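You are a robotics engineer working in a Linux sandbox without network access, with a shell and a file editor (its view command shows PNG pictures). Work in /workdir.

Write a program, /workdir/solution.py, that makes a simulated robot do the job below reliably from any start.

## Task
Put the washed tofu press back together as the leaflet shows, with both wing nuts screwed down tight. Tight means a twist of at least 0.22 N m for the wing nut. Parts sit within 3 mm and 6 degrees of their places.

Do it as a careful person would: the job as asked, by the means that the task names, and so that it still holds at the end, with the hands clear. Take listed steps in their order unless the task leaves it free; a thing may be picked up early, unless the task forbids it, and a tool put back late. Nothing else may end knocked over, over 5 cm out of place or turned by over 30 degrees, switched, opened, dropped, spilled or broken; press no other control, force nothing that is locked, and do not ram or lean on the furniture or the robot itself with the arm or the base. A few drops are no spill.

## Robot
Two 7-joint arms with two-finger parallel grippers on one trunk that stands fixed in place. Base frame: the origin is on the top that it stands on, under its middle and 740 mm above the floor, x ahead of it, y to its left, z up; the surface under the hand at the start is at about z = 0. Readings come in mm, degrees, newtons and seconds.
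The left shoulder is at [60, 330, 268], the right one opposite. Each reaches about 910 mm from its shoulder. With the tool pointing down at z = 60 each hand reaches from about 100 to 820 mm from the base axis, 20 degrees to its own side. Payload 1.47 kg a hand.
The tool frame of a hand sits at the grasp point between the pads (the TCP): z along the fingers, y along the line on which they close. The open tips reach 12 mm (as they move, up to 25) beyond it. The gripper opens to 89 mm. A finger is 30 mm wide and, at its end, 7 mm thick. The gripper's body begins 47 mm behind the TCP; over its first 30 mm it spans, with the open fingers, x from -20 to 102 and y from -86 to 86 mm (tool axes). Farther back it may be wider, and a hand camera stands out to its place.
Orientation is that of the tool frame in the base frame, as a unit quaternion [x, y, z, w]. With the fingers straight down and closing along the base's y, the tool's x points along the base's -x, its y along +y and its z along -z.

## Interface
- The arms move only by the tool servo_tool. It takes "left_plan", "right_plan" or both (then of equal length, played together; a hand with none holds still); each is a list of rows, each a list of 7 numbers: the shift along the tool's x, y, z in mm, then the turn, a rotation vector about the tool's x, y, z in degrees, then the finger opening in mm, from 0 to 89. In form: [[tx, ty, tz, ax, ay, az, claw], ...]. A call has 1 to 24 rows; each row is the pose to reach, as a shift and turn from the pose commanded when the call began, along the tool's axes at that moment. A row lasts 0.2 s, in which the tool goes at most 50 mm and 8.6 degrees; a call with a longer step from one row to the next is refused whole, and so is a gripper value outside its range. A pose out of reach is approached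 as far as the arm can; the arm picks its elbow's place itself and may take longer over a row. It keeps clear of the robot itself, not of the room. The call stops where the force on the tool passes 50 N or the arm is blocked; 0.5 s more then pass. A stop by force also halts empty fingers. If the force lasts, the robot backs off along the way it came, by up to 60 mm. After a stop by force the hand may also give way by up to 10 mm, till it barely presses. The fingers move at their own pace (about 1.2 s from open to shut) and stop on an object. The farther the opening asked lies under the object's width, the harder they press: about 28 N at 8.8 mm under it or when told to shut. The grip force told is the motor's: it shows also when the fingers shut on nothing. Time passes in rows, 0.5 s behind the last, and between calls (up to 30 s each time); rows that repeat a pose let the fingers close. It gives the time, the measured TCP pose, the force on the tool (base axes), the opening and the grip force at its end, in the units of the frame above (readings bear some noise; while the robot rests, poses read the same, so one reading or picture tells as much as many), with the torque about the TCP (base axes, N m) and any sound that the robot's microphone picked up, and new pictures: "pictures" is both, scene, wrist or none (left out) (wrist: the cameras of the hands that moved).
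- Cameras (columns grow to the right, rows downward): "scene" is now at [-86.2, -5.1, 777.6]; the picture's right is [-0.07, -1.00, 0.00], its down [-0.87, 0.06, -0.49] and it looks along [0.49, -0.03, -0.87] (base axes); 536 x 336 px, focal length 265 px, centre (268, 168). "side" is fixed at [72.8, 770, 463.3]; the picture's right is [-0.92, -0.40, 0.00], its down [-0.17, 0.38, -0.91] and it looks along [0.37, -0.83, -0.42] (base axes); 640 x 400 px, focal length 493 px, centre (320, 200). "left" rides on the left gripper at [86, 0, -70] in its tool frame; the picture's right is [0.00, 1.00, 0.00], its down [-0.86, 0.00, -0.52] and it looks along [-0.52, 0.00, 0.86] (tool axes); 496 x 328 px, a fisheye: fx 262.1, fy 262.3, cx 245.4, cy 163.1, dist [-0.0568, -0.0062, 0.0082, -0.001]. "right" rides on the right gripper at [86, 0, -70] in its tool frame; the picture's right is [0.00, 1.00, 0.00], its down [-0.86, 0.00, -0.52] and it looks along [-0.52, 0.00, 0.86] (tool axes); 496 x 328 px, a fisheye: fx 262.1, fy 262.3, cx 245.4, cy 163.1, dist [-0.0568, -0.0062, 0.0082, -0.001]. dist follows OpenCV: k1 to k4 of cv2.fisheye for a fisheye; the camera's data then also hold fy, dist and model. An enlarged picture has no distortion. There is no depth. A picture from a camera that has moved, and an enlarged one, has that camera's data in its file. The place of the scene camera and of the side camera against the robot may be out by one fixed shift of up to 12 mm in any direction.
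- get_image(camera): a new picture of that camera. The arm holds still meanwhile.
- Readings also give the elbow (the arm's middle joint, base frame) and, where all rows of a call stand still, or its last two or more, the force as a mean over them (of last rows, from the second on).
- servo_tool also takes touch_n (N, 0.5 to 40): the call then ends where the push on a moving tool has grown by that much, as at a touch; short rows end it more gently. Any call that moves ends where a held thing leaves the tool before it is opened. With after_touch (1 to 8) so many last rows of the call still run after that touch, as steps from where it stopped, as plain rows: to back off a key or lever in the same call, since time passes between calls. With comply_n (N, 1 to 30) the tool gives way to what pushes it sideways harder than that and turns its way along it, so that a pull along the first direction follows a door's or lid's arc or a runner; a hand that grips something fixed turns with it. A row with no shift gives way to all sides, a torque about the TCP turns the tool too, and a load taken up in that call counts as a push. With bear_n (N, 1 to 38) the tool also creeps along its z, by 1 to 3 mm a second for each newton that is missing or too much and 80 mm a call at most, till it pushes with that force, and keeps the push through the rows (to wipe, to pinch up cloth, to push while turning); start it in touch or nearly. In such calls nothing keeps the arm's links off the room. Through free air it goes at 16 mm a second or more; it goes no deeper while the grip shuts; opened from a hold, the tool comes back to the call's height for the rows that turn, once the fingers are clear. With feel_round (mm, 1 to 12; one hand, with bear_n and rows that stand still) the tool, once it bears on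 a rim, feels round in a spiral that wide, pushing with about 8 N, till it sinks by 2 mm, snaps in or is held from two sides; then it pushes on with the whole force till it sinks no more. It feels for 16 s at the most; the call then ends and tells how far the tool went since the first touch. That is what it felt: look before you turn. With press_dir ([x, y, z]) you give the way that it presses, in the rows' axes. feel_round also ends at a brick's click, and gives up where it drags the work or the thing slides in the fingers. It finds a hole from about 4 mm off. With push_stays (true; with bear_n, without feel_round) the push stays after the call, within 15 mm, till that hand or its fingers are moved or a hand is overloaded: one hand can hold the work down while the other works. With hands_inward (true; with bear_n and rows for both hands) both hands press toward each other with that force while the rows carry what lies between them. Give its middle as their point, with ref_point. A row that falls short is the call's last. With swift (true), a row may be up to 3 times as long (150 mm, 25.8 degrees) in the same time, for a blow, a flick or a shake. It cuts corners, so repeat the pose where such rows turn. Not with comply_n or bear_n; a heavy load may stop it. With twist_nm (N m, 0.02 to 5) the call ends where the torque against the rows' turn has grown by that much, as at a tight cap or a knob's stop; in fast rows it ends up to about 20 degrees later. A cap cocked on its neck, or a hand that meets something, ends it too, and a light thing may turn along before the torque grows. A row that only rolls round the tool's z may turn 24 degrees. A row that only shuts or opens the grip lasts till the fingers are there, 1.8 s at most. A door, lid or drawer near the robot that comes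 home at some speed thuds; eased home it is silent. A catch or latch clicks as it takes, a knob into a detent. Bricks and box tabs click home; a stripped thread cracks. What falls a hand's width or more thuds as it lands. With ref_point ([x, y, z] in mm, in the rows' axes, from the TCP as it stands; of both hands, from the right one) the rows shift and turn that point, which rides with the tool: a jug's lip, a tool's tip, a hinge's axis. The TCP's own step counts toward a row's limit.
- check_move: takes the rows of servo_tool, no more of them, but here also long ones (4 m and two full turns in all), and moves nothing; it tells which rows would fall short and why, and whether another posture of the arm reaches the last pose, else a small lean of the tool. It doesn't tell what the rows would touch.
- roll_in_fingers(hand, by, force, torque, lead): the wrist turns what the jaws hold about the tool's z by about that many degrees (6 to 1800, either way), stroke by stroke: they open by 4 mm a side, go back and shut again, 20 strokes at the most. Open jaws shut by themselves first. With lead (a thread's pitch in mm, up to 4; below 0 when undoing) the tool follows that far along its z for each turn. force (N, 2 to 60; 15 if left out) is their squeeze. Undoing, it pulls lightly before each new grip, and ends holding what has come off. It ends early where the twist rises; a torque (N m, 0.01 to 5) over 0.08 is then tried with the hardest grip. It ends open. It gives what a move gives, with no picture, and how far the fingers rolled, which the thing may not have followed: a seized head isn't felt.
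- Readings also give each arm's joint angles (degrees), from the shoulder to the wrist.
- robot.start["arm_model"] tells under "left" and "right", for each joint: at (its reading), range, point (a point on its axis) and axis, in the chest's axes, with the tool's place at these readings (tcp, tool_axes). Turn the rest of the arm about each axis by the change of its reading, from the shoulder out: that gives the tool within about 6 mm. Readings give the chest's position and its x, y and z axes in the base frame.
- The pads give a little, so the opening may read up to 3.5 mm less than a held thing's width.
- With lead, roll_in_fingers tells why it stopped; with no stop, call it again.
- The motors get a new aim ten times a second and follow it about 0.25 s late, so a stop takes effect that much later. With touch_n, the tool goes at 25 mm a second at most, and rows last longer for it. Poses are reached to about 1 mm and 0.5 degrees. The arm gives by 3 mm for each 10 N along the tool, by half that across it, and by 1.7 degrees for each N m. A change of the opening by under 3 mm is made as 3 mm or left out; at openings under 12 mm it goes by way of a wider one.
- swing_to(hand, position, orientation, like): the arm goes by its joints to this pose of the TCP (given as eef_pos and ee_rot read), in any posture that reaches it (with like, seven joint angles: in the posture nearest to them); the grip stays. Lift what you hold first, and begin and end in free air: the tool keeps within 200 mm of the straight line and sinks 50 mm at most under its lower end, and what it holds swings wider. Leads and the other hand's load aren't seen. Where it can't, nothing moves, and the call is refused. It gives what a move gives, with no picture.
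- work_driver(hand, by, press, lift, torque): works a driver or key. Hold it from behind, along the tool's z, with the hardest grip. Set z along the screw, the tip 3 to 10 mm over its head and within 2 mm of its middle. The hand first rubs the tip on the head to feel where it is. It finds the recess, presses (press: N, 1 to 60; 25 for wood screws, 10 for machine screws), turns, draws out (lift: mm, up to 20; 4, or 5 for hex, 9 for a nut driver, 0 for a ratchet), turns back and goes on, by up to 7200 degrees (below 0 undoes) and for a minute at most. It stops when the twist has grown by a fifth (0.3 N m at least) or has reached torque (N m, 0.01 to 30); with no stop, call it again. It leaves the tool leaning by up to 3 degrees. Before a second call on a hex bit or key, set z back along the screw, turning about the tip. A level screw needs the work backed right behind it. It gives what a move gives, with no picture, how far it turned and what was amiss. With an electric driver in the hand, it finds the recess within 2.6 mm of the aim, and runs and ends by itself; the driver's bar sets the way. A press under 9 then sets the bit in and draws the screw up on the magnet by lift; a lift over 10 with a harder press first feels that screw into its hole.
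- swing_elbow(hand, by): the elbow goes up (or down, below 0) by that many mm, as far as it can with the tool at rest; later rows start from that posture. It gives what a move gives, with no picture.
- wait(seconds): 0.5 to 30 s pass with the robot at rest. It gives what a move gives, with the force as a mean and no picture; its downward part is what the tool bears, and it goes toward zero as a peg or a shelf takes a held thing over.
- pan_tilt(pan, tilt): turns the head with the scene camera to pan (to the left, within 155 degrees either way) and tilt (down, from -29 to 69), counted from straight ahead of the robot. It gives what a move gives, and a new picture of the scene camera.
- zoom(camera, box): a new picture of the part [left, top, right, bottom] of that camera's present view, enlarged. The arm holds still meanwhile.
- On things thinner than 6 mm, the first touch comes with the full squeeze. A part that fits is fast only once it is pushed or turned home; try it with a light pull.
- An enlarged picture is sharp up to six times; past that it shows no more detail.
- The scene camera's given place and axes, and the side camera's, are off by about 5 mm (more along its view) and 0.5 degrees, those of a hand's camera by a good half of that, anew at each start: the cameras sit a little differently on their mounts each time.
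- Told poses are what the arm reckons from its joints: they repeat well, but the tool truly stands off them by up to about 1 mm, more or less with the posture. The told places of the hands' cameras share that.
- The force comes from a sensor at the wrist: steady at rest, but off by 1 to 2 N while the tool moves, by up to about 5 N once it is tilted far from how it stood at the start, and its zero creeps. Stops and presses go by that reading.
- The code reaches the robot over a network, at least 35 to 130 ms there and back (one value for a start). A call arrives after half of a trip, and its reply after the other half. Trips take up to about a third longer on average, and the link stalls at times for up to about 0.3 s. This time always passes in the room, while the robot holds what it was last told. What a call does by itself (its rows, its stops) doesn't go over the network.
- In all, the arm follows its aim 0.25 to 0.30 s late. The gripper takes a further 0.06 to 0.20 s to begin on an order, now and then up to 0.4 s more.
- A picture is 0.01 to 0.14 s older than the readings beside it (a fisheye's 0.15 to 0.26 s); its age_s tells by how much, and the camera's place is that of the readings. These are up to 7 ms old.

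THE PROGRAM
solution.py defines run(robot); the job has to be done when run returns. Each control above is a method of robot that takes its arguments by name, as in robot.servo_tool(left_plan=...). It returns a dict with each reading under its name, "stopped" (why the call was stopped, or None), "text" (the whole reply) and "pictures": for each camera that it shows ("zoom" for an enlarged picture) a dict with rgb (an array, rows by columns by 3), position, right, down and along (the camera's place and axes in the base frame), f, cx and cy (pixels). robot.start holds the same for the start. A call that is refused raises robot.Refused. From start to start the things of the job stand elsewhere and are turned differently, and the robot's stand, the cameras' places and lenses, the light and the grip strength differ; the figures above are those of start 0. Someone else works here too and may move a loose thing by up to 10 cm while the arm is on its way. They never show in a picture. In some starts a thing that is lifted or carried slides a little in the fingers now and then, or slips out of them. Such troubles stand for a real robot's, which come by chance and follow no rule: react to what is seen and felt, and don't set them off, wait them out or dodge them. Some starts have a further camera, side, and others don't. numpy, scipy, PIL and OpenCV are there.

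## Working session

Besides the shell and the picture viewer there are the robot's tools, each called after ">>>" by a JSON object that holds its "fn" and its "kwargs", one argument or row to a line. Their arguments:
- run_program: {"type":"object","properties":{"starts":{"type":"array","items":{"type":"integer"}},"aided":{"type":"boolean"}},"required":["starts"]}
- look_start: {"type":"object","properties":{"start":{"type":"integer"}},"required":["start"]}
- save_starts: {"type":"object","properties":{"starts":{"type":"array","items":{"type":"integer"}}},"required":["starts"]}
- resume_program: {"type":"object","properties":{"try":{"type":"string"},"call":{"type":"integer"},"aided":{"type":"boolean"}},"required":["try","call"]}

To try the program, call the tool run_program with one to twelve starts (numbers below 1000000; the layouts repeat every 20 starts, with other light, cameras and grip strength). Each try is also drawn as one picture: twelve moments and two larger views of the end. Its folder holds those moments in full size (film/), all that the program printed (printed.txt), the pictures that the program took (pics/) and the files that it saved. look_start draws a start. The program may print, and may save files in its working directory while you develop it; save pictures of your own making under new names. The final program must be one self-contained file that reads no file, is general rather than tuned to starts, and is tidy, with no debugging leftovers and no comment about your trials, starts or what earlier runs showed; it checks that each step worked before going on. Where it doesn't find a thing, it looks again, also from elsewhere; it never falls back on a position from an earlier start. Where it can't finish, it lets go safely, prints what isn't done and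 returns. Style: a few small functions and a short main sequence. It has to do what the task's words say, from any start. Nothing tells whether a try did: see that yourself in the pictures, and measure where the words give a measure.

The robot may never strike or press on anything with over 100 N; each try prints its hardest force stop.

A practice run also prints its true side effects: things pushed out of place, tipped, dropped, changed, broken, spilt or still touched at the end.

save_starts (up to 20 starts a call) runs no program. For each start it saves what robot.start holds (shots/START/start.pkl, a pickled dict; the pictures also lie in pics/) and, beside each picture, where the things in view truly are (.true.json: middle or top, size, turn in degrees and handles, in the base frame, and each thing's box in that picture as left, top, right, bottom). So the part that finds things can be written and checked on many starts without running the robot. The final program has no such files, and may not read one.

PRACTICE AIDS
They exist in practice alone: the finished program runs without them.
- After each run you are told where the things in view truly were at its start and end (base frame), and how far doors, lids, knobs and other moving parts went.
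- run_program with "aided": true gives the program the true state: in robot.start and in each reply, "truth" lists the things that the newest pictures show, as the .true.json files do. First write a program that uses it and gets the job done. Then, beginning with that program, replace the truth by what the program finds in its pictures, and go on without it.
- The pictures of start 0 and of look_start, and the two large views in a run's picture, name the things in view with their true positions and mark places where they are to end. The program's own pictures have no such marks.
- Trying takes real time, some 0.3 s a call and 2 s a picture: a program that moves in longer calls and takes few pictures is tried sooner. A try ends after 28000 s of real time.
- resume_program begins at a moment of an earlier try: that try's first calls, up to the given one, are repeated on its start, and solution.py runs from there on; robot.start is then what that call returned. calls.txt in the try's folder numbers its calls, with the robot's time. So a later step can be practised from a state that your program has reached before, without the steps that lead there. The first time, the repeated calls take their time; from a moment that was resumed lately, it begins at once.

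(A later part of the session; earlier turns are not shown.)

```bash
cd /workdir/dev; cat p8_parts.py
```

```text
from p7_look import *
# ---------------------------------------------------------------- taking and putting

HOVER, OVER_STUDS = 65.0, STUD_TOP + 14

# Heights over the seat: at the entry a part first meets the others, at the release the hand can go no lower,
# and from the lodge on it can't miss its seat.
Step = collections.namedtuple("Step", "kind seat entry release lodge")
STEPS = [Step(FLOOR, shift(z=24), 9, 0, 2.5),
         *[Step(LONG_WALL, shift(0, 37 * side, 19), 5, 0, 2.2) for side in SIDES],
         *[Step(SHORT_WALL, upright(76 * side, 0, 24, 90), 55, 19, 23) for side in SIDES],
         Step(LID, shift(z=36), 43, 0, 35),
         Step(BAR, shift(z=BAR_TOP - 16), 35, 0, 26)]


def grip(arm, thing, grasp):
    """Shuts the fingers; where they meet something of another width, opens them again."""
    arm.fingers(grasp.width - 10)
    note("grip", arm.gap, arm.reading("force"))  #D
    if abs(arm.gap - grasp.width) > 3.5:
        arm.fingers(grasp.width + grasp.play)
        return False
    arm.held, arm.hold, arm.width = thing, inv(grasp.tool), arm.gap
    return True


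def pick(arm, thing, grasp):
    """Goes down on the thing from above it and lifts it; tells whether it is then in the hand."""
    tool, opening = thing.pose @ grasp.tool @ inv(arm.bias), min(OPEN, grasp.width + grasp.play)
    arm.fingers(opening)
    if arm.line(raised(tool, 8), 5, touch_n=6):
        if thing.kind is NUT:
            arm.line(raised(tool, -5), 1, touch_n=2.5)
            arm.go(raised(arm.aim, finger_reach(grasp.width) - finger_reach(opening) + 0.5))
        else:
            arm.line(tool, 2.5, touch_n=6)
    note("down", str(arm.reply["stopped"])[:18], (arm.pose - tool)[:3, 3])  #D
    taken = arm.pose[2, 3] - tool[2, 3] < 3.5 and grip(arm, thing, grasp)
    arm.line(raised(arm.aim, 15), 5)
    arm.check_hold()
    arm.go(raised(tool, 50))
    arm.check_hold()
    return taken


def take(cell, thing, planner):
    """Looks closely at the thing and picks it up by the best of the planner's plans, which it gives."""
    seen_from, misses = None, 0
    for _ in range(16):
        if thing.pose is None:
            seek(cell, thing)
            seen_from = None
        plans = planner(cell, thing)
        if not plans:
            arm = face_anyhow(cell, thing.middle, 280) if seen_from is None else None
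            if arm is None:
                break
        else:
            arm, grasp, angles = plans[0][1:4]
            note("plan", thing.kind.name, arm.name, plans[0].cost, untwist(grasp.tool), angles)  #D
            try:
                cell.travel(arm, raised(thing.pose @ grasp.tool, HOVER), angles)
                if not arm.reaches(thing.pose @ grasp.tool):
                    raise NoWay("out of reach")
            except NoWay as trouble:
                note("refused", trouble)  #D
                arm.refused.append(angles)
                continue
            if seen_from is not None and gap_between(seen_from, arm.aim)[0] < 25:
                if pick(arm, thing, grasp):
                    thing.sought_at.clear()
                    return plans[0]
                misses += 1
                if misses % 2 == 0:
                    arm.refused.append(angles)
        if arm.opening < OPEN:
            arm.fingers(OPEN)
        refind(cell, arm, thing)
        seen_from = arm.aim
    raise NoWay(f"no way was found to take the {thing.kind.name}")


def measure_hold(cell, arm, view):
    """Finds how the thing lies in the fingers, between which it may have slid."""
    thing, closing = arm.held, np.abs(arm.hold[1, :3]) > 0.7
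    for slide, swivel in ((2.5, 3), (8, 8), (25, 12)):
        spread = np.r_[np.where(closing, 0.6, slide), np.where(closing, swivel, 3 if thing.kind is NUT else 0.7)]
        pose, share, _ = fit(thing.kind, view.tool @ arm.hold, [view], spread, cell.around())
        dump("hold", view, [(thing.kind, pose)], share, untwist(inv(view.tool @ arm.hold) @ pose))  #D
        if share > 0.45:
            arm.hold, thing.pose = inv(view.tool) @ pose, pose
            return
    raise Trouble(f"the {thing.kind.name} can't be made out in the hand")


def let_go(arm):
    thing, thing.pose = arm.held, arm.load_pose
    arm.held = None
    arm.fingers(arm.width + (18 if thing.kind is NUT else 7))
    arm.line(raised(arm.aim, 35), 10)


def lay_down(cell, arm, target):
    """Lowers what the hand holds at the target until it touches, and lets go."""
    goal = target @ inv(arm.hold) @ inv(arm.bias)
    cell.travel(arm, raised(goal, 25))
    if arm.line(raised(goal, 5), 4, touch_n=4):
        arm.line(raised(goal, -12), 1.2, touch_n=2)
    arm.check_hold()
    let_go(arm)


def put_aside(cell, arm):
    """Stands what the hand holds on a free place."""
    attitude = upright(0, 0, 0, -yaw_of(arm.load_pose)) @ arm.load_pose
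    attitude = min((rest @ twin for rest in arm.held.kind.rests for twin in arm.held.kind.twins),
                   key=lambda rest: norm(rest[2, :3] - attitude[2, :3]))
    places = free_places(cell, arm.held, attitude)
    tools = [raised(place, 4) @ inv(arm.hold) for place in places]
    hand = swept_hand(round(arm.width), 8)
    costs = [crowding(hand, tool, cell.obstacles()) for tool in tools] + cell.postures(arm, tools, 110)[1] if tools else []
    if min(costs, default=np.inf) == np.inf:
        raise NoWay(f"there is no room for the {arm.held.kind.name}")
    lay_down(cell, arm, places[np.argmin(costs)])


def line_up(cell, arm, seat, entry):
    """Brings the held part to just over its seat, by what the hand's camera shows of both."""
    thing, heights = arm.held, [max(OVER_STUDS - seat[2, 3], entry + 20)] + [entry + 6] * 4
    cell.travel(arm, raised(cell.base.pose @ seat @ inv(arm.hold), heights[0]))
    for height in heights[1:]:
        view = arm.look(np.vstack([apply(cell.base.pose, BASE.points), apply(arm.load_pose, thing.kind.corners)]))
        measure_hold(cell, arm, arm.look(thing.outline, False) if thing.kind is NUT else view)
        if not measure_base(cell, view):
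            raise Moved("the base has been moved")
        error = untwist(inv(cell.base.pose @ seat) @ thing.pose)
        note("error", error)  #D
        if norm(error[:2]) < 0.35 and abs(error[5]) * thing.kind.extent[0] < 25 and abs(error[2]) < entry + 10:
            return
        goal = raised(cell.base.pose @ seat @ inv(arm.hold), height) @ inv(view.tool) @ arm.aim
        if not (arm.line(raised(goal, 10)) and arm.line(goal, 5)):
            raise Trouble(f"the {thing.kind.name} was held up over its seat")


def lower(cell, arm, seat, step):
    """Lowers the held part into its seat, feeling round for it if need be; tells whether it lodged."""
    def height():
        return arm.load_pose[2, 3] - (cell.base.pose @ seat)[2, 3]

    hand, goal = swept_hand(round(arm.width), 6), cell.base.pose @ seat @ inv(arm.hold)
    stops = [stop for stop in np.arange(-3, step.lodge) if clearance(apply(raised(goal, max(stop, 0)), hand), cell.obstacles()) > 1]
    if not stops:
        raise Trouble(f"the {step.kind.name} is held so that the hand is in the way")
    arm.line(raised(arm.aim, stops[0] - height()), 2.5, touch_n=6)
    note("lowered", stops[0], str(arm.reply["stopped"])[:18], untwist(inv(cell.base.pose @ seat) @ arm.load_pose))  #D
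    arm.check_hold()
    if height() > step.lodge:
        down = (-arm.aim[2, :3]).tolist()
        arm.play([[0, 0, 0, 0, 0, 0, arm.opening]] * 2, bear_n=9, feel_round=3, press_dir=down)
        note("felt", arm.reply["stopped"], untwist(inv(cell.base.pose @ seat) @ arm.load_pose), arm.reply["text"][:200])  #D
        arm.check_hold()
    return height() <= step.lodge


def insert(cell, arm, seat, step):
    for _ in range(3):
        line_up(cell, arm, seat, step.entry)
        if lower(cell, arm, seat, step):
            return
    raise Trouble(f"the {step.kind.name} doesn't go in")


def misfit(cell, thing, seat):
    """How far the thing is from the seat: sideways, in height and in degrees."""
    place = min((cell.base.pose @ seat @ twin for twin in thing.kind.twins), key=lambda pose: gap_between(pose, thing.pose)[1])
    offset = thing.middle - apply(place, thing.kind.middle)
    return np.array([norm(offset[:2]), offset[2], gap_between(place, thing.pose)[1]])


def sits(cell, arm, thing, seat):
    """Looks whether the thing sits in the seat, first from where the hand is and then from the side."""
    arm.fingers(OPEN)
    arm.go(raised(arm.aim, 45))
    for swivel in (None, 70, -70):
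        if swivel is not None and not face(cell, arm, cell.base.pose[:3, 3], 330, [(swivel, -10), (swivel, 10), (0, 0)]):
            continue
        thing.pose = cell.base.pose @ seat if thing.pose is None or swivel is None else thing.pose
        view = arm.look(cell.base.outline if thing.kind is not NUT else np.vstack([thing.outline, thing.middle + 40]))
        if not measure_base(cell, view):
            thing.pose = None
            continue
        merit, thing.pose = surest(examine(thing.kind, raised(cell.base.pose @ seat, lift), view, (2, 2, 3, 2, 2, 2),
                                           cell.occluders(thing)) for lift in (0, 8, 18))
        dump("sits", view, [(thing.kind, thing.pose)], merit, misfit(cell, thing, seat), others=cell.occluders(thing))  #D
        if merit > 0.45 and (np.abs(misfit(cell, thing, seat)) < (2.6, 1.8, 3)).all():
            return True
    if thing.pose is not None and merit <= 0.45:
        thing.lose()
    return False


def press_home(cell, arm, thing):
    """Pushes on the middle of the thing's top with shut fingers."""
    top = apply(thing.pose, thing.kind.skin)
    top = top[norm(top[:, :2] - thing.middle[:2], axis=1) < 14, 2].max()
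    tools = [pointing_down(*thing.middle[:2], top + finger_reach(0), yaw_of(thing.pose) + yaw) for yaw in range(0, 360, 90)]
    angles, costs = cell.postures(arm, tools, 60)
    costs += [crowding(swept_hand(0, 0), raised(tool, -3), cell.obstacles(thing)) for tool in tools]
    if costs.min() < np.inf:
        tool = tools[costs.argmin()]
        arm.fingers(0)
        cell.travel(arm, raised(tool, 30), angles[costs.argmin()])
        arm.line(raised(tool, -20), 3, touch_n=10)
        arm.go(raised(tool, 35), 10)


def meeting(cell, first, second):
    """Where one hand can pass a thing to the other, each leaning to its own side, and the taker's posture; or None."""
    giver, taker = first.grasp.tool, second.grasp.tool
    hands = [(hand_shape(round(first.grasp.width + play)), giver) for play in (0, 12)]
    if giver[:3, 2] @ taker[:3, 2] > 0.5 or min(
            hand.distance(apply(inv(at) @ taker, swept_hand(second.grasp.width, 14))).min() for hand, at in hands) < 10:
        return None
    axes = [unit(giver[:3, 2] + taker[:3, 2]), unit(giver[:3, 2] - taker[:3, 2])]
    pose = shift(360, 0, 230)
    pose[:3, :3] = Rotation.align_vectors([(0, 0, -1), (0, -first.arm.side, 0)], axes)[0].as_matrix()
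    costs = [cell.postures(plan.arm, [pose @ plan.grasp.tool @ shift(z=-back) for back in (0, 90)])[1] for plan in (first, second)]
    return pose if np.max(costs) < np.inf else None


def handover_plans(cell, thing, targets):
    """A plan whose target is a meeting with the other hand and that hand's plan, for a thing that has fallen over."""
    grasps = [grasp for grasp in grasps_of(thing.kind) if np.abs(grasp.tool[:3, 2]).max() > 0.99]
    firsts = plans_for(cell, thing, thing.pose, [thing.pose], grasps, breadth=20)
    seconds = [plan for target in targets for plan in plans_for(cell, thing, target, [target], grasps, breadth=20)]
    pairs = sorted(((first, second) for first in firsts for second in seconds if first.arm is not second.arm
                    and abs(first.grasp.tool[0, 3] - second.grasp.tool[0, 3]) > 45),
                   key=lambda pair: pair[0].cost + pair[1].cost)
    for first, second in pairs[:3000]:
        pose = meeting(cell, first, second)
        if pose is not None:
            return [first._replace(target=(pose, second))]
    return []


def hand_over(cell, giver, pose, plan):
    """Passes the held thing to the other hand at the meeting pose."""
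    thing, taker = giver.held, plan.arm
    cell.travel(giver, pose @ inv(giver.hold))
    measure_hold(cell, giver, giver.look(apply(giver.load_pose, thing.kind.corners)))
    taker.fingers(plan.grasp.width + 20)
    cell.travel(taker, thing.pose @ plan.grasp.tool @ shift(z=-90))
    measure_hold(cell, giver, giver.look(thing.outline))
    tool = thing.pose @ plan.grasp.tool @ inv(taker.bias)
    taker.go(tool @ shift(z=-45))
    if not (taker.line(tool, 4, touch_n=4) and grip(taker, thing, plan.grasp)):
        taker.go(tool @ shift(z=-90))
        raise Trouble(f"the {thing.kind.name} could not be handed over")
    giver.held = None
    giver.fingers(giver.width + 12)
    giver.go(giver.aim @ shift(z=-90))
    taker.check_hold()


def assemble(cell, thing, step):
    """Brings the part from wherever it is into its seat."""
    def planner(cell, thing):
        targets = [raised(cell.base.pose @ step.seat @ twin, step.release) for twin in thing.kind.twins]
        return plans_for(cell, thing, thing.pose, targets, grasps_of(thing.kind)) or handover_plans(cell, thing, targets)

    if not cell.holder(thing):
        plan = take(cell, thing, planner)
        if isinstance(plan.target, tuple):
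            hand_over(cell, plan.arm, *plan.target)
            plan = plan.target[1]
        thing.aimed_at = inv(cell.base.pose) @ raised(plan.target, -step.release)
    arm, seat = cell.holder(thing), thing.aimed_at
    insert(cell, arm, seat, step)
    let_go(arm)
    if not sits(cell, arm, thing, seat):
        if thing.pose is not None and (misfit(cell, thing, seat) < (3, step.lodge + 2, 12)).all():
            press_home(cell, arm, thing)
        if thing.pose is None or not sits(cell, arm, thing, seat):
            raise Trouble(f"the {thing.kind.name} doesn't sit in its place")
    thing.seat, thing.pose = seat, cell.base.pose @ seat
```

```bash
cd /workdir/dev; cat p9_nuts.py; cat build.py debug.py res.py tr.py t13.py
```

```text
from p8_parts import *
# ---------------------------------------------------------------- the wing nuts

THREAD_START, PITCH = 124.7, 1.25
STROKE, LAG, FORK, FORK_OPEN = 230.0, 27.0, 20.5, 56.0
SNUG, TIGHT = 0.1, 0.33
HUB_GRASPS = [Grasp(shift(z=2) @ turn("x", 180) @ turn("z", spin) @ shift(z=-finger_reach(18)), 18, 0) for spin in (0, 180)]


def stands(nut):
    return tilt_of(nut.pose) < 12


def even_out(nut):
    """Takes the wings as level and the nut as resting on the table or a board, as near as it does."""
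    lowest, tips = nut.outline[:, 2].min(), apply(nut.pose, (0, 0, 17))
    ground = 0 if lowest < 4 else 8 if lowest < 12 else lowest
    if stands(nut):
        nut.pose = upright(*nut.pose[:2, 3], ground, yaw_of(nut.pose))
    elif tilt_of(nut.pose) < 168:
        heading = np.degrees(np.arctan2(nut.pose[0, 2], -nut.pose[1, 2]))
        nut.pose = upright(*tips[:2], tips[2] + ground - lowest, heading) @ turn("x", tilt_of(nut.pose)) @ shift(z=-17)
    return ground


def tipping_plans(cell, nut):
    """Ways to take a lying nut by its wing tips and set it down tipped up, or failing that just elsewhere."""
    level = Thing(NUT, nut.pose)
    ground, tilt = even_out(level), tilt_of(nut.pose)
    over = upright(*apply(level.pose, (0, 0, 17))[:2], ground + 1.5 + finger_reach(41), yaw_of(level.pose))
    grasps = [Grasp(inv(level.pose) @ over @ shift(y=-offset) @ turn("x", 180) @ turn("z", spin), 41, abs(offset - 5) / 4, play)
              for offset in (-9, -5, 0, 5, 9, 12) for spin in (90, -90) for play in (13, 9)]
    grasps = [grasp._replace(cost=grasp.cost + 3 * (grasp.play < 13)) for grasp in grasps]
    nut.pose = level.pose
    for tip in (min(63, tilt), 0):
        targets = [raised(place, 5) for place in free_places(cell, nut, turn("x", tilt - tip))]
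        plans = plans_for(cell, nut, nut.pose, targets, grasps, 70)
        if plans:
            return plans
    return []


def nudge(cell, nut):
    """Pushes a nut that can't be taken where it lies some way into the open."""
    obstacles, options = cell.obstacles(nut), []
    for heading, yaw, lift in itertools.product(range(0, 360, 30), (0, 180), (2, 10)):
        line = upright(*nut.middle[:2], nut.outline[:, 2].min() + lift + finger_reach(0), heading)
        tools = [line @ shift(x) @ pointing_down(0, 0, 0, yaw + 90) for x in (-34, -15, 5, 25)]
        room = clearance(apply(line @ shift(45, 0, -finger_reach(0) - lift + 5), circle((0, 0, 0), 25)), obstacles, 5)
        cost = sum(crowding(swept_hand(0, 0), tool, obstacles) for tool in tools) + lift / 4 - room
        for arm in cell.arms if cost < np.inf else ():
            angles, costs = cell.postures(arm, tools, 110)
            options.append((cost + costs.max(), arm, tools, angles[0]))
    cost, arm, tools, angles = min(options, key=lambda option: option[0], default=(np.inf, None, None, None))
    if cost == np.inf:
        raise NoWay("a wing nut lies out of reach")
    arm.fingers(0)
    cell.travel(arm, raised(tools[0], HOVER), angles)
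    if arm.line(tools[0], 4, touch_n=4):
        arm.line(tools[-1], 4, touch_n=4)
    arm.go(raised(arm.aim, HOVER))
    nut.lose()


def sweep(cell, arm, stud):
    """The cost of a stroke at the stud, the tool's yaw at which it starts, and the arm's posture halfway."""
    hand, options = hand_shape(round(FORK_OPEN)).skin, []
    place = *stud[:2, 3], BAR_TOP + 4 + finger_reach(FORK)
    obstacles = [(thing.kind, thing.pose) for thing in cell.of(LEAFLET) if thing.pose is not None] + cell.frame
    for swivel in (0, 20, -20, 40, -40):
        start = outward(arm, stud[:3, 3]) + swivel + STROKE / 2
        tools = [pointing_down(*place, start - angle) for angle in np.linspace(0, STROKE, 9)]
        angles, costs = cell.postures(arm, tools)
        room = min(clearance(apply(tool, hand), obstacles, 30) for tool in tools)
        options.append((costs.max() + abs(swivel) / 20 + (30 - room if room > 8 else np.inf), start))
    return min(options)


def turn_nut(arm, degrees, limit, **options):
    """Turns the hand clockwise; tells whether the twist grew by the limit."""
    count = int(np.ceil(degrees / options.pop("pace", 20)))
    arm.play([[0, 0, 0, 0, 0, degrees * (row + 1) / count, arm.opening] for row in range(count)], twist_nm=limit, **options)
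    note("turn", degrees, limit, str(arm.reply["stopped"])[:60], arm.pose[2, 3], arm.angles[6], arm.reading("force"), str(arm.reading("wrist_torque")), arm.gap)  #D
    return bool(arm.reply["stopped"])


def start_nut(cell, nut, side):
    """Brings the nut from wherever it is onto its stud and gives it the first turn."""
    step = Step(NUT, shift(side * STUD_X, 0, THREAD_START), STUD_TOP - THREAD_START, 0, 4)

    def planner(cell, nut):
        if not stands(nut):
            return tipping_plans(cell, nut)
        even_out(nut)
        stud = cell.base.pose @ step.seat
        able = [arm for arm in cell.arms if sweep(cell, arm, stud)[0] < np.inf]
        plans = plans_for(cell, nut, nut.pose, [stud @ turn("z", yaw) for yaw in range(0, 360, 60)], HUB_GRASPS)
        return ([plan._replace(target=None) for plan in plans if plan.arm in able]
                or plans_for(cell, nut, nut.pose, [raised(place, 5) for place in free_places(cell, nut, np.eye(4))
                                                   if place[1, 3] * nut.pose[1, 3] < 0], HUB_GRASPS))

    for _ in range(5):
        if cell.holder(nut) and tilt_of(cell.holder(nut).load_pose) < 20:
            break
        try:
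            plan = take(cell, nut, planner)
        except NoWay:
            nudge(cell, nut)
            continue
        if plan.target is not None:
            lay_down(cell, plan.arm, raised(plan.target, -5))
            if tilt_of(nut.pose) < 40:
                nut.pose = upright(*nut.pose[:2, 3], plan.target[2, 3] - 8, yaw_of(nut.pose))
    arm = cell.holder(nut)
    if arm is None:
        raise Trouble("a wing nut doesn't come to stand")
    yaw = sweep(cell, arm, cell.base.pose @ step.seat)[1] + yaw_of(turn("x", 180) @ arm.hold)
    insert(cell, arm, step.seat @ turn("z", yaw - yaw_of(cell.base.pose)), step)
    turn_nut(arm, STROKE, 0.2, bear_n=3)
    nut.pose = upright(*(cell.base.pose @ step.seat)[:3, 3], yaw_of(arm.load_pose) + LAG)
    nut.seat, arm.held = inv(cell.base.pose) @ nut.pose, None
    arm.fingers(FORK_OPEN)
    measure_nut(cell, arm, nut)
    return arm


def measure_nut(cell, arm, nut):
    """Looks how far down its stud the nut is, and how its wings stand."""
    view = arm.look(apply(nut.pose, box_corners((-24, 24), (-24, 24), (-6, 26))))
    merit, pose = surest(examine(NUT, nut.pose @ turn("z", yaw), view, (1, 1, 1.5, 1, 1, 8), cell.occluders(nut))
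                         for yaw in (0, -25, 25))
    if merit < SURE:
        merit, pose = surest(examine(NUT, nut.pose @ turn("z", yaw), view, (2, 2, 4, 3, 3, 8), cell.occluders(nut))
                             for yaw in range(0, 180, 20))
    dump("nut", view, [(NUT, pose)], merit, pose[2, 3], untwist(inv(nut.pose) @ pose))  #D
    if merit < LIKELY or tilt_of(pose) > 8 or pose[2, 3] > THREAD_START + 4:
        nut.lose()
        raise Trouble("a wing nut is not on its stud")
    nut.pose = upright(*pose[:3, 3], yaw_of(pose))
    nut.seat = inv(cell.base.pose) @ nut.pose


def fork(cell, arm, nut, start):
    """Sets the jaws on either side of the nut's wings; gives the degrees that are left of the stroke."""
    spent = (start - yaw_of(nut.pose)) % 180
    tool = pointing_down(*nut.pose[:2, 3], nut.pose[2, 3] + 4 + finger_reach(FORK), start - spent) @ inv(arm.bias)
    if norm((tool - arm.aim)[:2, 3]) > 5:
        arm.fingers(FORK_OPEN)
        cell.travel(arm, raised(tool, 30))
        measure_nut(cell, arm, nut)
        return fork(cell, arm, nut, start + 10) if arm.line(raised(arm.aim, -25), 4, touch_n=5) else 0
    back = (yaw_of(tool) - yaw_of(arm.aim) + 60) % 360 - 60
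    move, count = untwist(inv(arm.aim) @ tool)[:3], int(abs(back) / 22) + 1
    arm.play([[*move * (row + 1) / count, 0, 0, -back * (row + 1) / count, FORK_OPEN] for row in range(count)])
    arm.go(tool)
    arm.fingers(FORK)
    return STROKE - spent


def screw(cell, arm, nut, torque, down_to=0.0):
    """Screws the nut on until it takes the torque, or until it is down to that height."""
    start = sweep(cell, arm, nut.pose)[1]
    for _ in range(22):
        left = (nut.pose[2, 3] - down_to) / PITCH * 360
        if left < 40:
            return
        degrees = min(fork(cell, arm, nut, start), left + LAG)
        before, slow = yaw_of(arm.pose), nut.pose[2, 3] < BAR_TOP + 1 and not down_to
        met = turn_nut(arm, degrees, torque, pace=10 if slow else 20)
        nut.pose = nut.pose @ turn("z", -max(0, (before - yaw_of(arm.pose) + 5) % 360 - 5 - LAG))
        arm.fingers(FORK_OPEN)
        measure_nut(cell, arm, nut)
        if met:
            return
    raise Trouble("a wing nut doesn't get tight")


# ---------------------------------------------------------------- the job

def persist(cell, action, *arguments):
    """Tries the action several times, and clears up what a failure leaves."""
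    for attempt in range(6):
        try:
            return action(cell, *arguments)
        except Trouble as trouble:
            note("TROUBLE", trouble)  #D
            print(f"Trying again, because {trouble}.")
            last = trouble
            if not isinstance(trouble, Moved):
                clear_up(cell)
    raise last


def clear_up(cell):
    """Lifts the hands out of the work, and puts down what they still hold."""
    for arm in cell.arms:
        arm.refused.clear()
        try:
            arm.line(raised(arm.aim, np.clip(OVER_STUDS + 30 - arm.aim[2, 3], 0, 60)), 10)
            arm.check_hold()
            if arm.held:
                put_aside(cell, arm)
        except Trouble as trouble:
            print(f"While clearing up, {trouble}.")


def survey(cell):
    view = overview(cell)
    pick_out(cell, cell.of(LEAFLET, BASE), view, TABLE)
    if cell.base.pose is None:
        seek(cell, cell.base)
    for arm in cell.arms:
        persist(cell, calibrate, arm)
    align_head(cell, view)
    pick_out(cell, cell.of(*PARTS), view, TABLE)
    find_boards(cell, view)
    for spot in np.array(LOOKOUTS[1::-1]):
        view = lookout(cell, spot)
        if view is not None:
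            sharpen(cell, view)
            pick_out(cell, cell.of(*PARTS), view, square(spot, 250))
            find_boards(cell, view)


def next_loose(cell, kind, place):
    """Of the things of that kind that aren't yet on the press, the one best to take next."""
    loose = [thing for thing in cell.of(kind) if thing.seat is None]
    return min(loose, key=lambda thing: np.inf if thing.pose is None else norm(thing.middle - place[:3, 3]))


def fasten(cell):
    """Runs the first nut down to the bar and the second till it is snug, then tightens them in turn."""
    nuts = []
    for side in SIDES:
        nut = next_loose(cell, NUT, cell.base.pose @ shift(side * STUD_X))
        arm = persist(cell, start_nut, nut, side)
        persist(cell, screw, arm, nut, SNUG, 0 if nuts else BAR_TOP + 0.2)
        nuts.append((arm, nut))
    for torque in (TIGHT * 0.6, TIGHT, TIGHT):
        for arm, nut in nuts:
            persist(cell, screw, arm, nut, torque)


def run(robot):
    cell = Cell(robot)
    try:
        survey(cell)
        for step in STEPS:
            persist(cell, assemble, next_loose(cell, step.kind, cell.base.pose @ step.seat), step)
            save(cell, step.kind.name)  #D
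        fasten(cell)
    except Trouble as trouble:
        print(f"Not done, because {trouble}.")
        clear_up(cell)
    for arm in cell.arms:
        cell.park(arm)
import re,sys
final='final' in sys.argv
extra=[a for a in sys.argv[1:] if a.endswith('.py')]
import glob
files=sorted(glob.glob('/workdir/dev/p[0-9]_*.py'))+([] if final else ['/workdir/dev/debug.py','/workdir/dev/tr.py']+extra)
out=[]
for f in files:
    s=open(f).read()
    s=re.sub(r'^from (p\d_\w+|tr) import \*\n','',s,flags=re.M)
    if final: s=re.sub(r'^.*#D\n','',s,flags=re.M)
    out.append(s.strip('\n'))
open('/workdir/solution.py','w').write('\n\n\n'.join(out)+'\n')
import pickle
np.set_printoptions(suppress=True,linewidth=200,precision=2)
_log=open('log.txt','w'); _n=[0]
def _fmt(a):
    if isinstance(a,np.ndarray): return '['+' '.join('%.2f'%v if abs(v)<20 else '%.0f'%v for v in a.ravel())+']'
    if isinstance(a,float): return '%.2f'%a
    return str(a)
def note(*a): print(*map(_fmt,a),file=_log,flush=True)
def dump(tag,view,items,*a,others=()):
    _n[0]+=1
    note('#%d'%_n[0],tag,*a)
    im=view.rgb[...,::-1].astype(np.uint8).copy()
    for shape,pose in items:
        p,w=view.visible_edges(shape,pose,others)
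        if not len(p): continue
        px,n,o,st=view.match_edges(apply(pose,p),w@pose[:3,:3].T,2.5)
        for q,oo,s in zip(px.round().astype(int),o,st): im[q[1],q[0]]=(0,220,0) if s>3 and abs(oo)<1 else (0,0,255)
    cv2.imwrite('d%03d.png'%_n[0],im)
    pickle.dump(dict(rgb=view.rgb.astype(np.uint8),told=view.told,pose=view.pose,f=view.f,centre=view.centre,gap=getattr(view,'gap',None),items=[(s.name,p) for s,p in items],others=[(s.name,p) for s,p in others]),open('d%03d.pkl'%_n[0],'wb'))
_s=[0]
def save(cell,tag=''):
    _s[0]+=1
    t=max(a.reply.get('t',0) for a in cell.arms)
    note('SAVED state%d'%_s[0],tag,'t',t)
    pickle.dump([(t.kind.name, t.pose, t.seat) for t in cell.things] + [a.correction for a in cell.arms]+[cell.head_correction], open("state%d.pkl"%_s[0], "wb"))
def resumed(robot,run,start,name='state'):
    st=pickle.load(open('/workdir/shots/%d/start.pkl'%(start%20),'rb')); st.update({k:v for k,v in robot.start.items() if k!='pictures'}); robot.start=st
    cell=Cell(robot); S=pickle.load(open('/workdir/runs/%s/%s.pkl'%(run,name),'rb'))
    byname={k.name:k for k in KINDS.values()}
    cell.things=[]
    for n,p,seat in S[:13]:
        cell.things.append(Thing(byname[n],p)); cell.things[-1].seat=seat
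    for a,c in zip(cell.arms,S[13:15]): a.correction=c; a.opening=min(OPEN,round(a.gap))
    if len(S)>15: cell.head_correction=S[15]
    return cell
from p9_nuts import *
KINDS={'tofu press base':BASE,'slotted floor':FLOOR,'long side wall':LONG_WALL,'short end wall':SHORT_WALL,'pressing lid':LID,'cross bar':BAR,'wing nut':NUT,'tofu press leaflet':LEAFLET,'first tofu press board':FIRST_BOARD,'second tofu press board':SECOND_BOARD}
def from_truth(things):
    out=[]
    for t in things:
        k=KINDS.get(t['name'])
        if k is None: continue
        c=t['centre']; P=upright(*c,t['yaw'])
        if k is NUT and t['tilt']>45: P=P@turn('x',90)
        if k is LEAFLET: P=upright(c[0],c[1],0,t['yaw']+90)@shift(-96.5)
        else: P=P@shift(z=-t['size'][2]/2)
        out.append(Thing(k,P))
    return out
import pickle,sys,json,time,types
import p4_detect
from tr import *
from mont import mont
np.set_printoptions(suppress=True,linewidth=200,precision=2)
def draw(view,items):
    im=np.clip(view.rgb[...,::-1],0,255).astype(np.uint8).copy()
    for shape,pose in items:
        p,w=view.visible_edges(shape,pose,without(items,pose))
        if not len(p): continue
        px,n,o,st=view.match_edges(apply(pose,p),w@pose[:3,:3].T,2.5)
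        for q,oo,s in zip(px.round().astype(int),o,st): cv2.circle(im,q.tolist(),1,(0,220,0) if s>3 and abs(oo)<1 else (0,0,255),-1)
    return im
def offcell(s):
    st=pickle.load(open('/workdir/shots/%d/start.pkl'%s,'rb'))
    return Cell(types.SimpleNamespace(start=st))
def truth(s): return from_truth(json.load(open('/workdir/shots/%d/pics/000_scene.true.json'%s))['things'])
ORDER=[LEAFLET,BASE,LONG_WALL,LONG_WALL,SHORT_WALL,SHORT_WALL,LID,BAR,FLOOR,NUT,NUT]
if __name__=='__main__':
  p4_detect.DBG='v' in sys.argv
  for s in [int(a) for a in sys.argv[1:] if a.isdigit()]:
    p,tiles,hand=pickle.load(open('/workdir/runs/008_start%d/survey.pkl'%s,'rb'))
    cell=offcell(s); T=truth(s)
    bl=[(cell.body,np.eye(4))]+[b for a in cell.arms for b in cell.parked[a]]
    bl[0][0].hulls.pop(1); bl[0][0].solids.pop(1)
    view=overhead([View(t,blockers=bl) for t in tiles],box_corners((-20,900),(-640,660),(0,60)),0.9)
    base=[t for t in T if t.kind is BASE][0].pose
    m,pose=locate(BASE,view,((20,-580),(620,580)),[])
    for _ in range(2):
        pose=fit(BASE,pose,[view],(8,8,15,.7,.7,2))[0]
        d=shift(*(base[:3,3]-pose[:3,3])); view.pose=d@view.pose; pose=d@pose
    views=[view]+[View(h[0]) for h in hand]
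    for v in views[1:]: v.blockers=[(hand_shape(89,False),v.pose@inv(MOUNT))]+bl[:1]
    out=[]
    for v in views:
      found=[]; line=[]
      for k in ORDER:
        if v is not view and k in (LEAFLET,BASE): found.append((k,[t.pose for t in T if t.kind is k][0])); continue
        m,pose=locate(k,v,((20,-580),(620,580)) if v is view else ((20,0),(620,580)) if v is views[1] else ((20,-580),(620,0)),found)
        if pose is None: continue
        e=min((apply(pose,k.middle)-apply(t.pose,k.middle) for t in T if t.kind is k),key=norm,default=np.full(3,999.))
        line.append('%s %d/%s'%(k.name[:3],m*100,int(norm(e)) if norm(e)<25 else 'X'))
        if m>(0.6 if k is NUT else 0.75): found.append((k,pose))
      print(s,' '.join(line),flush=True)
      cv2.imwrite('/workdir/tmp/s%d_%d.png'%(s,views.index(v)),draw(v,found))
```

View /workdir/start0/pics/000_side.png

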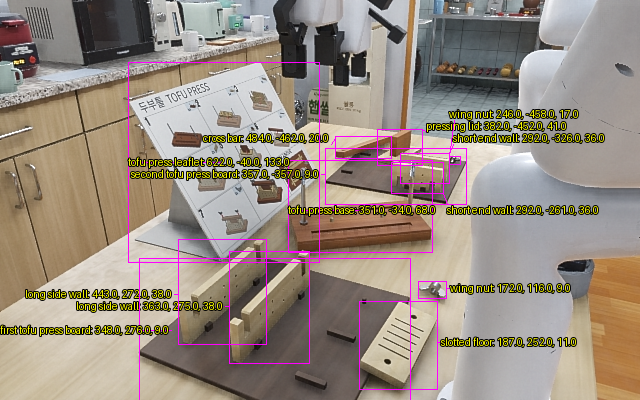

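```bash
cd /workdir; ls runs/018_start0 | grep -v '^d[0-9]' ; grep -c . runs/018_start0/log.txt; grep -n "base\|TROUBLE" runs/018_start0/log.txt | head -50; tail -60 runs/018_start0/log.txt | cut -c1-170
```

```text
calls.txt
film
film.png
log.txt
pics
printed.txt
solution.py
state1.pkl
state2.pkl
state3.pkl
state4.pkl
state5.pkl
state6.pkl
state7.pkl
341
2:locate base 0.96 [360 -25 5.16] 34.13 0.66
48:#15 base 0.92 [0.35 1.40 0.16 -0.00 -0.02 0.46]
51:#17 base 1.00 [-0.34 0.49 0.15 0.07 -0.07 -0.31]
54:#19 base 0.99 [-0.21 0.05 -0.08 0.01 0.00 -0.02]
57:#21 base 0.99 [0.03 -0.25 0.01 0.02 -0.01 0.00]
60:#22 base 0.97 [0.37 -0.01 -0.14 -0.04 0.02 -0.03]
69:#26 base 0.93 [-0.07 0.13 0.49 0.03 -0.03 -0.02]
72:#28 base 0.92 [-0.06 -0.31 -0.14 -0.05 0.01 0.01]
75:#30 base 0.95 [0.35 0.22 -0.27 -0.03 0.01 0.03]
78:#32 base 0.98 [-0.31 0.12 -0.03 -0.02 -0.01 -0.01]
81:#33 base 0.91 [-0.11 -0.08 0.18 0.14 0.01 -0.04]
90:#37 base 0.97 [0.26 -0.02 0.18 -0.01 -0.01 0.06]
93:#39 base 0.60 [-0.09 0.13 -0.43 0.02 0.06 0.01]
96:#41 base 0.67 [-0.17 0.01 0.19 -0.01 -0.03 -0.01]
99:#43 base 0.63 [0.30 -0.07 -0.20 0.01 0.04 0.04]
102:#44 base 0.89 [-0.33 0.15 0.15 0.05 -0.05 -0.05]
111:#48 base 0.73 [0.26 -0.18 0.22 -0.06 0.17 0.07]
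114:#50 base 0.69 [0.09 -0.46 -0.20 -0.26 0.01 -0.15]
117:#52 base 0.64 [-0.07 0.59 -0.16 0.20 -0.03 0.04]
120:#54 base 0.71 [-0.19 0.10 -0.03 0.20 0.02 -0.07]
123:#55 base 0.79 [0.02 0.09 0.17 0.08 0.01 0.07]
132:#59 base 0.94 [0.12 -1.36 0.05 -0.14 -0.18 -0.11]
135:#61 base 0.95 [0.14 0.10 -0.26 0.03 -0.03 -0.07]
138:#63 base 0.85 [0.23 0.07 -0.31 0.16 -0.04 0.04]
141:#65 base 0.94 [-0.12 0.13 -0.07 0.06 -0.03 -0.06]
151:#66 base 0.83 [0.32 0.71 0.22 0.07 0.00 0.12]
160:#70 base 0.93 [-0.66 -1.95 0.15 -0.07 0.06 0.13]
163:#72 base 0.75 [0.31 0.19 -0.02 -0.12 -0.05 -0.07]
166:#74 base 0.76 [0.19 -0.17 0.11 -0.14 -0.03 -0.01]
169:#76 base 0.81 [-0.00 0.14 0.03 -0.15 -0.02 0.00]
172:#77 base 0.90 [-0.09 -0.08 0.11 -0.07 0.12 0.01]
189:#84 base 0.90 [-0.22 0.28 0.26 0.00 -0.02 -0.02]
192:#86 base 0.54 [0.00 -0.15 -0.27 -0.00 -0.01 0.03]
193:locate base 0.33 [592 -98 1.72] 90.68 1.45
195:locate base 0.28 [356 -43 0.17] 39.59 0.21
197:locate base 0.43 [352 -36 -2.51] 34.69 0.24
199:locate base 0.17 [-72 -21 1.21] 179.63 0.32
201:locate base 0.36 [683 -130 0.42] 90.03 0.29
203:locate base 0.20 [540 -123 0.23] 90.62 0.53
205:locate base 0.19 [646 102 -0.96] 176.53 0.12
207:locate base 0.16 [366 559 -0.44] 33.05 0.35
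209:locate base 0.12 [153 -285 -1.08] 89.79 0.25
211:locate base 0.48 [350 -35 0.03] 34.39 0.18
213:locate base 0.75 [351 -34 2.18] 34.35 1.07
215:TROUBLE the base has been moved
217:#99 base 0.87 [0.03 -0.67 0.45 0.00 -0.07 0.06]
220:#101 base 0.85 [0.11 -0.02 -0.19 0.01 -0.03 -0.00]
223:#103 base 0.88 [-0.25 -0.29 -0.05 0.00 -0.02 0.03]
226:#105 base 0.85 [0.16 0.38 0.06 0.02 -0.00 -0.03]
229:#106 base 0.88 [0.09 -0.06 -0.12 0.02 0.00 0.05]
#131 refind wing nut 0.88 [-0.35 -2.69 1.77 -8.63 -2.90 17.84]
plan wing nut right 12.65 [0.00 16.46 16.99 69 -69 69] [2.99 -31 -52 176 -47 34 -92]
down None [-0.10 0.29 -0.98]
grip 42.10 [0.00 -0.50 0.30]
swing refused [10.80 -63 -47 168 -43 72 -87] [66 37 -1.63 122 5.68 -43 -1.14]
swing refused [38 -12.80 -23 145 -17.30 14.10 -45] [66 37 -1.63 122 5.68 -43 -1.14]
plan wing nut left 3.58 [0.00 0.00 27 0.00 -180 0.00] [11.46 -4.29 -0.02 161 -0.00 24 -18.15]
#132 refind wing nut 0.78 [0.89 2.25 1.26 0.31 -0.31 20]
plan wing nut left 3.29 [0.00 0.00 27 0.00 -180 0.00] [11.79 -4.55 0.00 161 0.00 24 2.22]
down None [0.17 -0.45 -2.04]
grip 18.00 [-0.10 -0.30 0.30]
#133 hold 0.84 [1.41 -0.16 1.55 0.31 -0.57 -5.40]
#134 base 0.94 [-0.53 -0.08 0.03 0.04 0.09 -0.04]
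error [0.71 -0.57 34 0.29 -0.60 -5.13]
#135 hold 0.84 [0.12 -0.03 -0.12 -0.05 -0.13 -0.07]
#136 base 0.94 [0.11 0.10 -0.17 -0.07 0.04 0.02]
error [0.10 -0.26 17.16 0.13 -0.18 -0.32]
lowered -3 stopped in row 9 ( [0.34 -0.11 -0.34 0.20 -0.09 -0.32]
turn 230.00 0.20 None 149.30 -105.80 [-2.20 -0.80 3.80] [-0.06  0.01  0.05] 17.60
#137 nut 0.80 124.55 [0.13 -0.15 -0.17 -0.55 0.13 -30]
turn 176.62 0.10 None 152.40 -111.30 [-1.00 -0.30 0.00] [0.08 0.02 0.04] 20.90
#138 nut 0.83 123.57 [-0.34 -0.01 -0.98 0.24 0.77 3.36]
turn 210.29 0.10 None 151.30 -111.10 [-0.90 0.50 0.00] [0.04 0.01 0.04] 20.20
#139 nut 0.82 123.46 [-0.46 0.07 -0.11 0.19 0.44 0.14]
turn 207.09 0.10 None 152.00 -110.90 [-0.40 0.60 0.00] [ 0.03 -0.02  0.02] 20.50
#140 nut 0.88 122.32 [-0.11 -0.09 -1.14 -0.31 0.42 0.46]
turn 207.52 0.10 None 150.20 -110.80 [-1.90 -0.20 0.70] [0.09 0.04 0.05] 20.50
#141 nut 0.84 121.72 [0.41 -0.18 -0.60 -0.18 -0.52 2.20]
turn 209.06 0.10 None 148.70 -110.30 [-1.10 0.00 0.20] [ 0.04 -0.05  0.03] 20.90
#142 nut 0.86 121.15 [0.01 -0.03 -0.57 0.01 0.70 3.03]
turn 210.41 0.10 None 148.80 -110.80 [-0.80 -0.50 0.50] [ 0.05 -0.01  0.05] 20.90
#143 nut 0.83 120.44 [0.08 0.17 -0.71 -0.22 -0.83 3.47]
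turn 210.66 0.10 None 147.60 -110.80 [-1.00 0.90 0.60] [ 0.08 -0.04  0.04] 21.20
#144 nut 0.85 120.01 [0.20 -0.01 -0.43 0.23 0.86 3.53]
turn 210.70 0.10 None 147.40 -110.40 [-1.00 0.30 -0.30] [ 0.03 -0.07  0.03] 20.50
#145 nut 0.85 119.57 [-0.01 0.00 -0.45 -0.02 -0.63 2.01]
turn 209.33 0.10 None 146.70 -110.40 [-1.50 0.70 0.30] [ 0.06 -0.02  0.06] 20.50
#146 nut 0.84 119.04 [0.51 0.02 -0.52 -0.01 0.54 2.06]
turn 209.46 0.10 None 146.30 -110.50 [-1.60 0.50 -0.10] [ 0.08 -0.04  0.04] 20.90
#147 nut 0.87 118.47 [-0.05 -0.17 -0.57 -0.03 -0.35 2.04]
turn 208.79 0.10 stopped in row 21 (left hand): the torque grew by the amount 145.90 -105.80 [-0.60 -0.20 0.30] [ 0.07 -0.09  0.02] 20.90
#148 nut 0.88 117.82 [-0.24 -0.10 -0.65 -0.03 0.23 2.28]
#149 nut 0.90 117.94 [-0.42 0.80 -0.16 -0.25 0.35 -0.55]
turn 92.35 0.20 stopped in row 10 (left hand): the torque grew by the amount 146.70 -100.80 [-0.10 -0.30 0.60] [ 0.04 -0.03  0.03] 18.00
#150 nut 0.80 117.78 [0.40 -0.20 -0.15 0.03 0.36 -2.78]
#151 nut 0.92 118.31 [-0.48 -0.21 0.49 -0.11 -0.81 -2.07]
turn 201.67 0.20 stopped in row 5 (left hand): the torque grew by the amount  147.60 65.60 [-0.30 -1.10 0.30] [ 0.01 -0.03  0.2 ] 18.70
#152 nut 0.95 117.99 [-0.04 -0.04 -0.32 0.02 -0.62 -0.23]
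#153 nut 0.89 118.20 [-0.58 -0.31 0.42 -0.22 -0.23 -0.46]
turn 206.99 0.33 stopped in row 6 (left hand): the torque grew by the amount  147.10 66.40 [-2.10 -1.00 0.40] [ 0.04 -0.06  0.22] 18.40
#154 nut 0.85 118.39 [-0.89 0.58 0.19 -0.05 1.06 -1.33]
#155 nut 0.91 118.19 [0.23 -0.23 0.20 -0.33 -0.67 -1.63]
turn 195.47 0.33 stopped in row 6 (left hand): the torque grew by the amount  146.10 57.30 [0.50 -0.40 0.20] [ 0.06 -0.04  0.31] 19.40
#156 nut 0.90 118.20 [-0.32 0.29 0.01 -0.34 -0.10 1.01]
#157 nut 0.77 118.52 [0.69 -0.50 0.13 -0.81 0.21 -0.48]
turn 196.14 0.33 stopped in row 5 (left hand): the torque grew by the amount  147.70 60.00 [-0.30 -0.50 0.00] [ 0.08 -0.06  0.27] 18.70
#158 nut 0.86 118.52 [-0.34 0.54 -0.00 -0.11 1.16 -0.77]
#159 nut 0.88 118.23 [0.16 -0.11 0.04 0.34 -0.52 -1.01]
turn 188.73 0.33 stopped in row 5 (left hand): the torque grew by the amount  146.80 52.10 [-0.50 -1.10 0.20] [ 0.02 -0.02  0.21] 19.40
#160 nut 0.83 117.71 [-0.08 0.09 -0.52 -0.33 -0.62 0.67]
```

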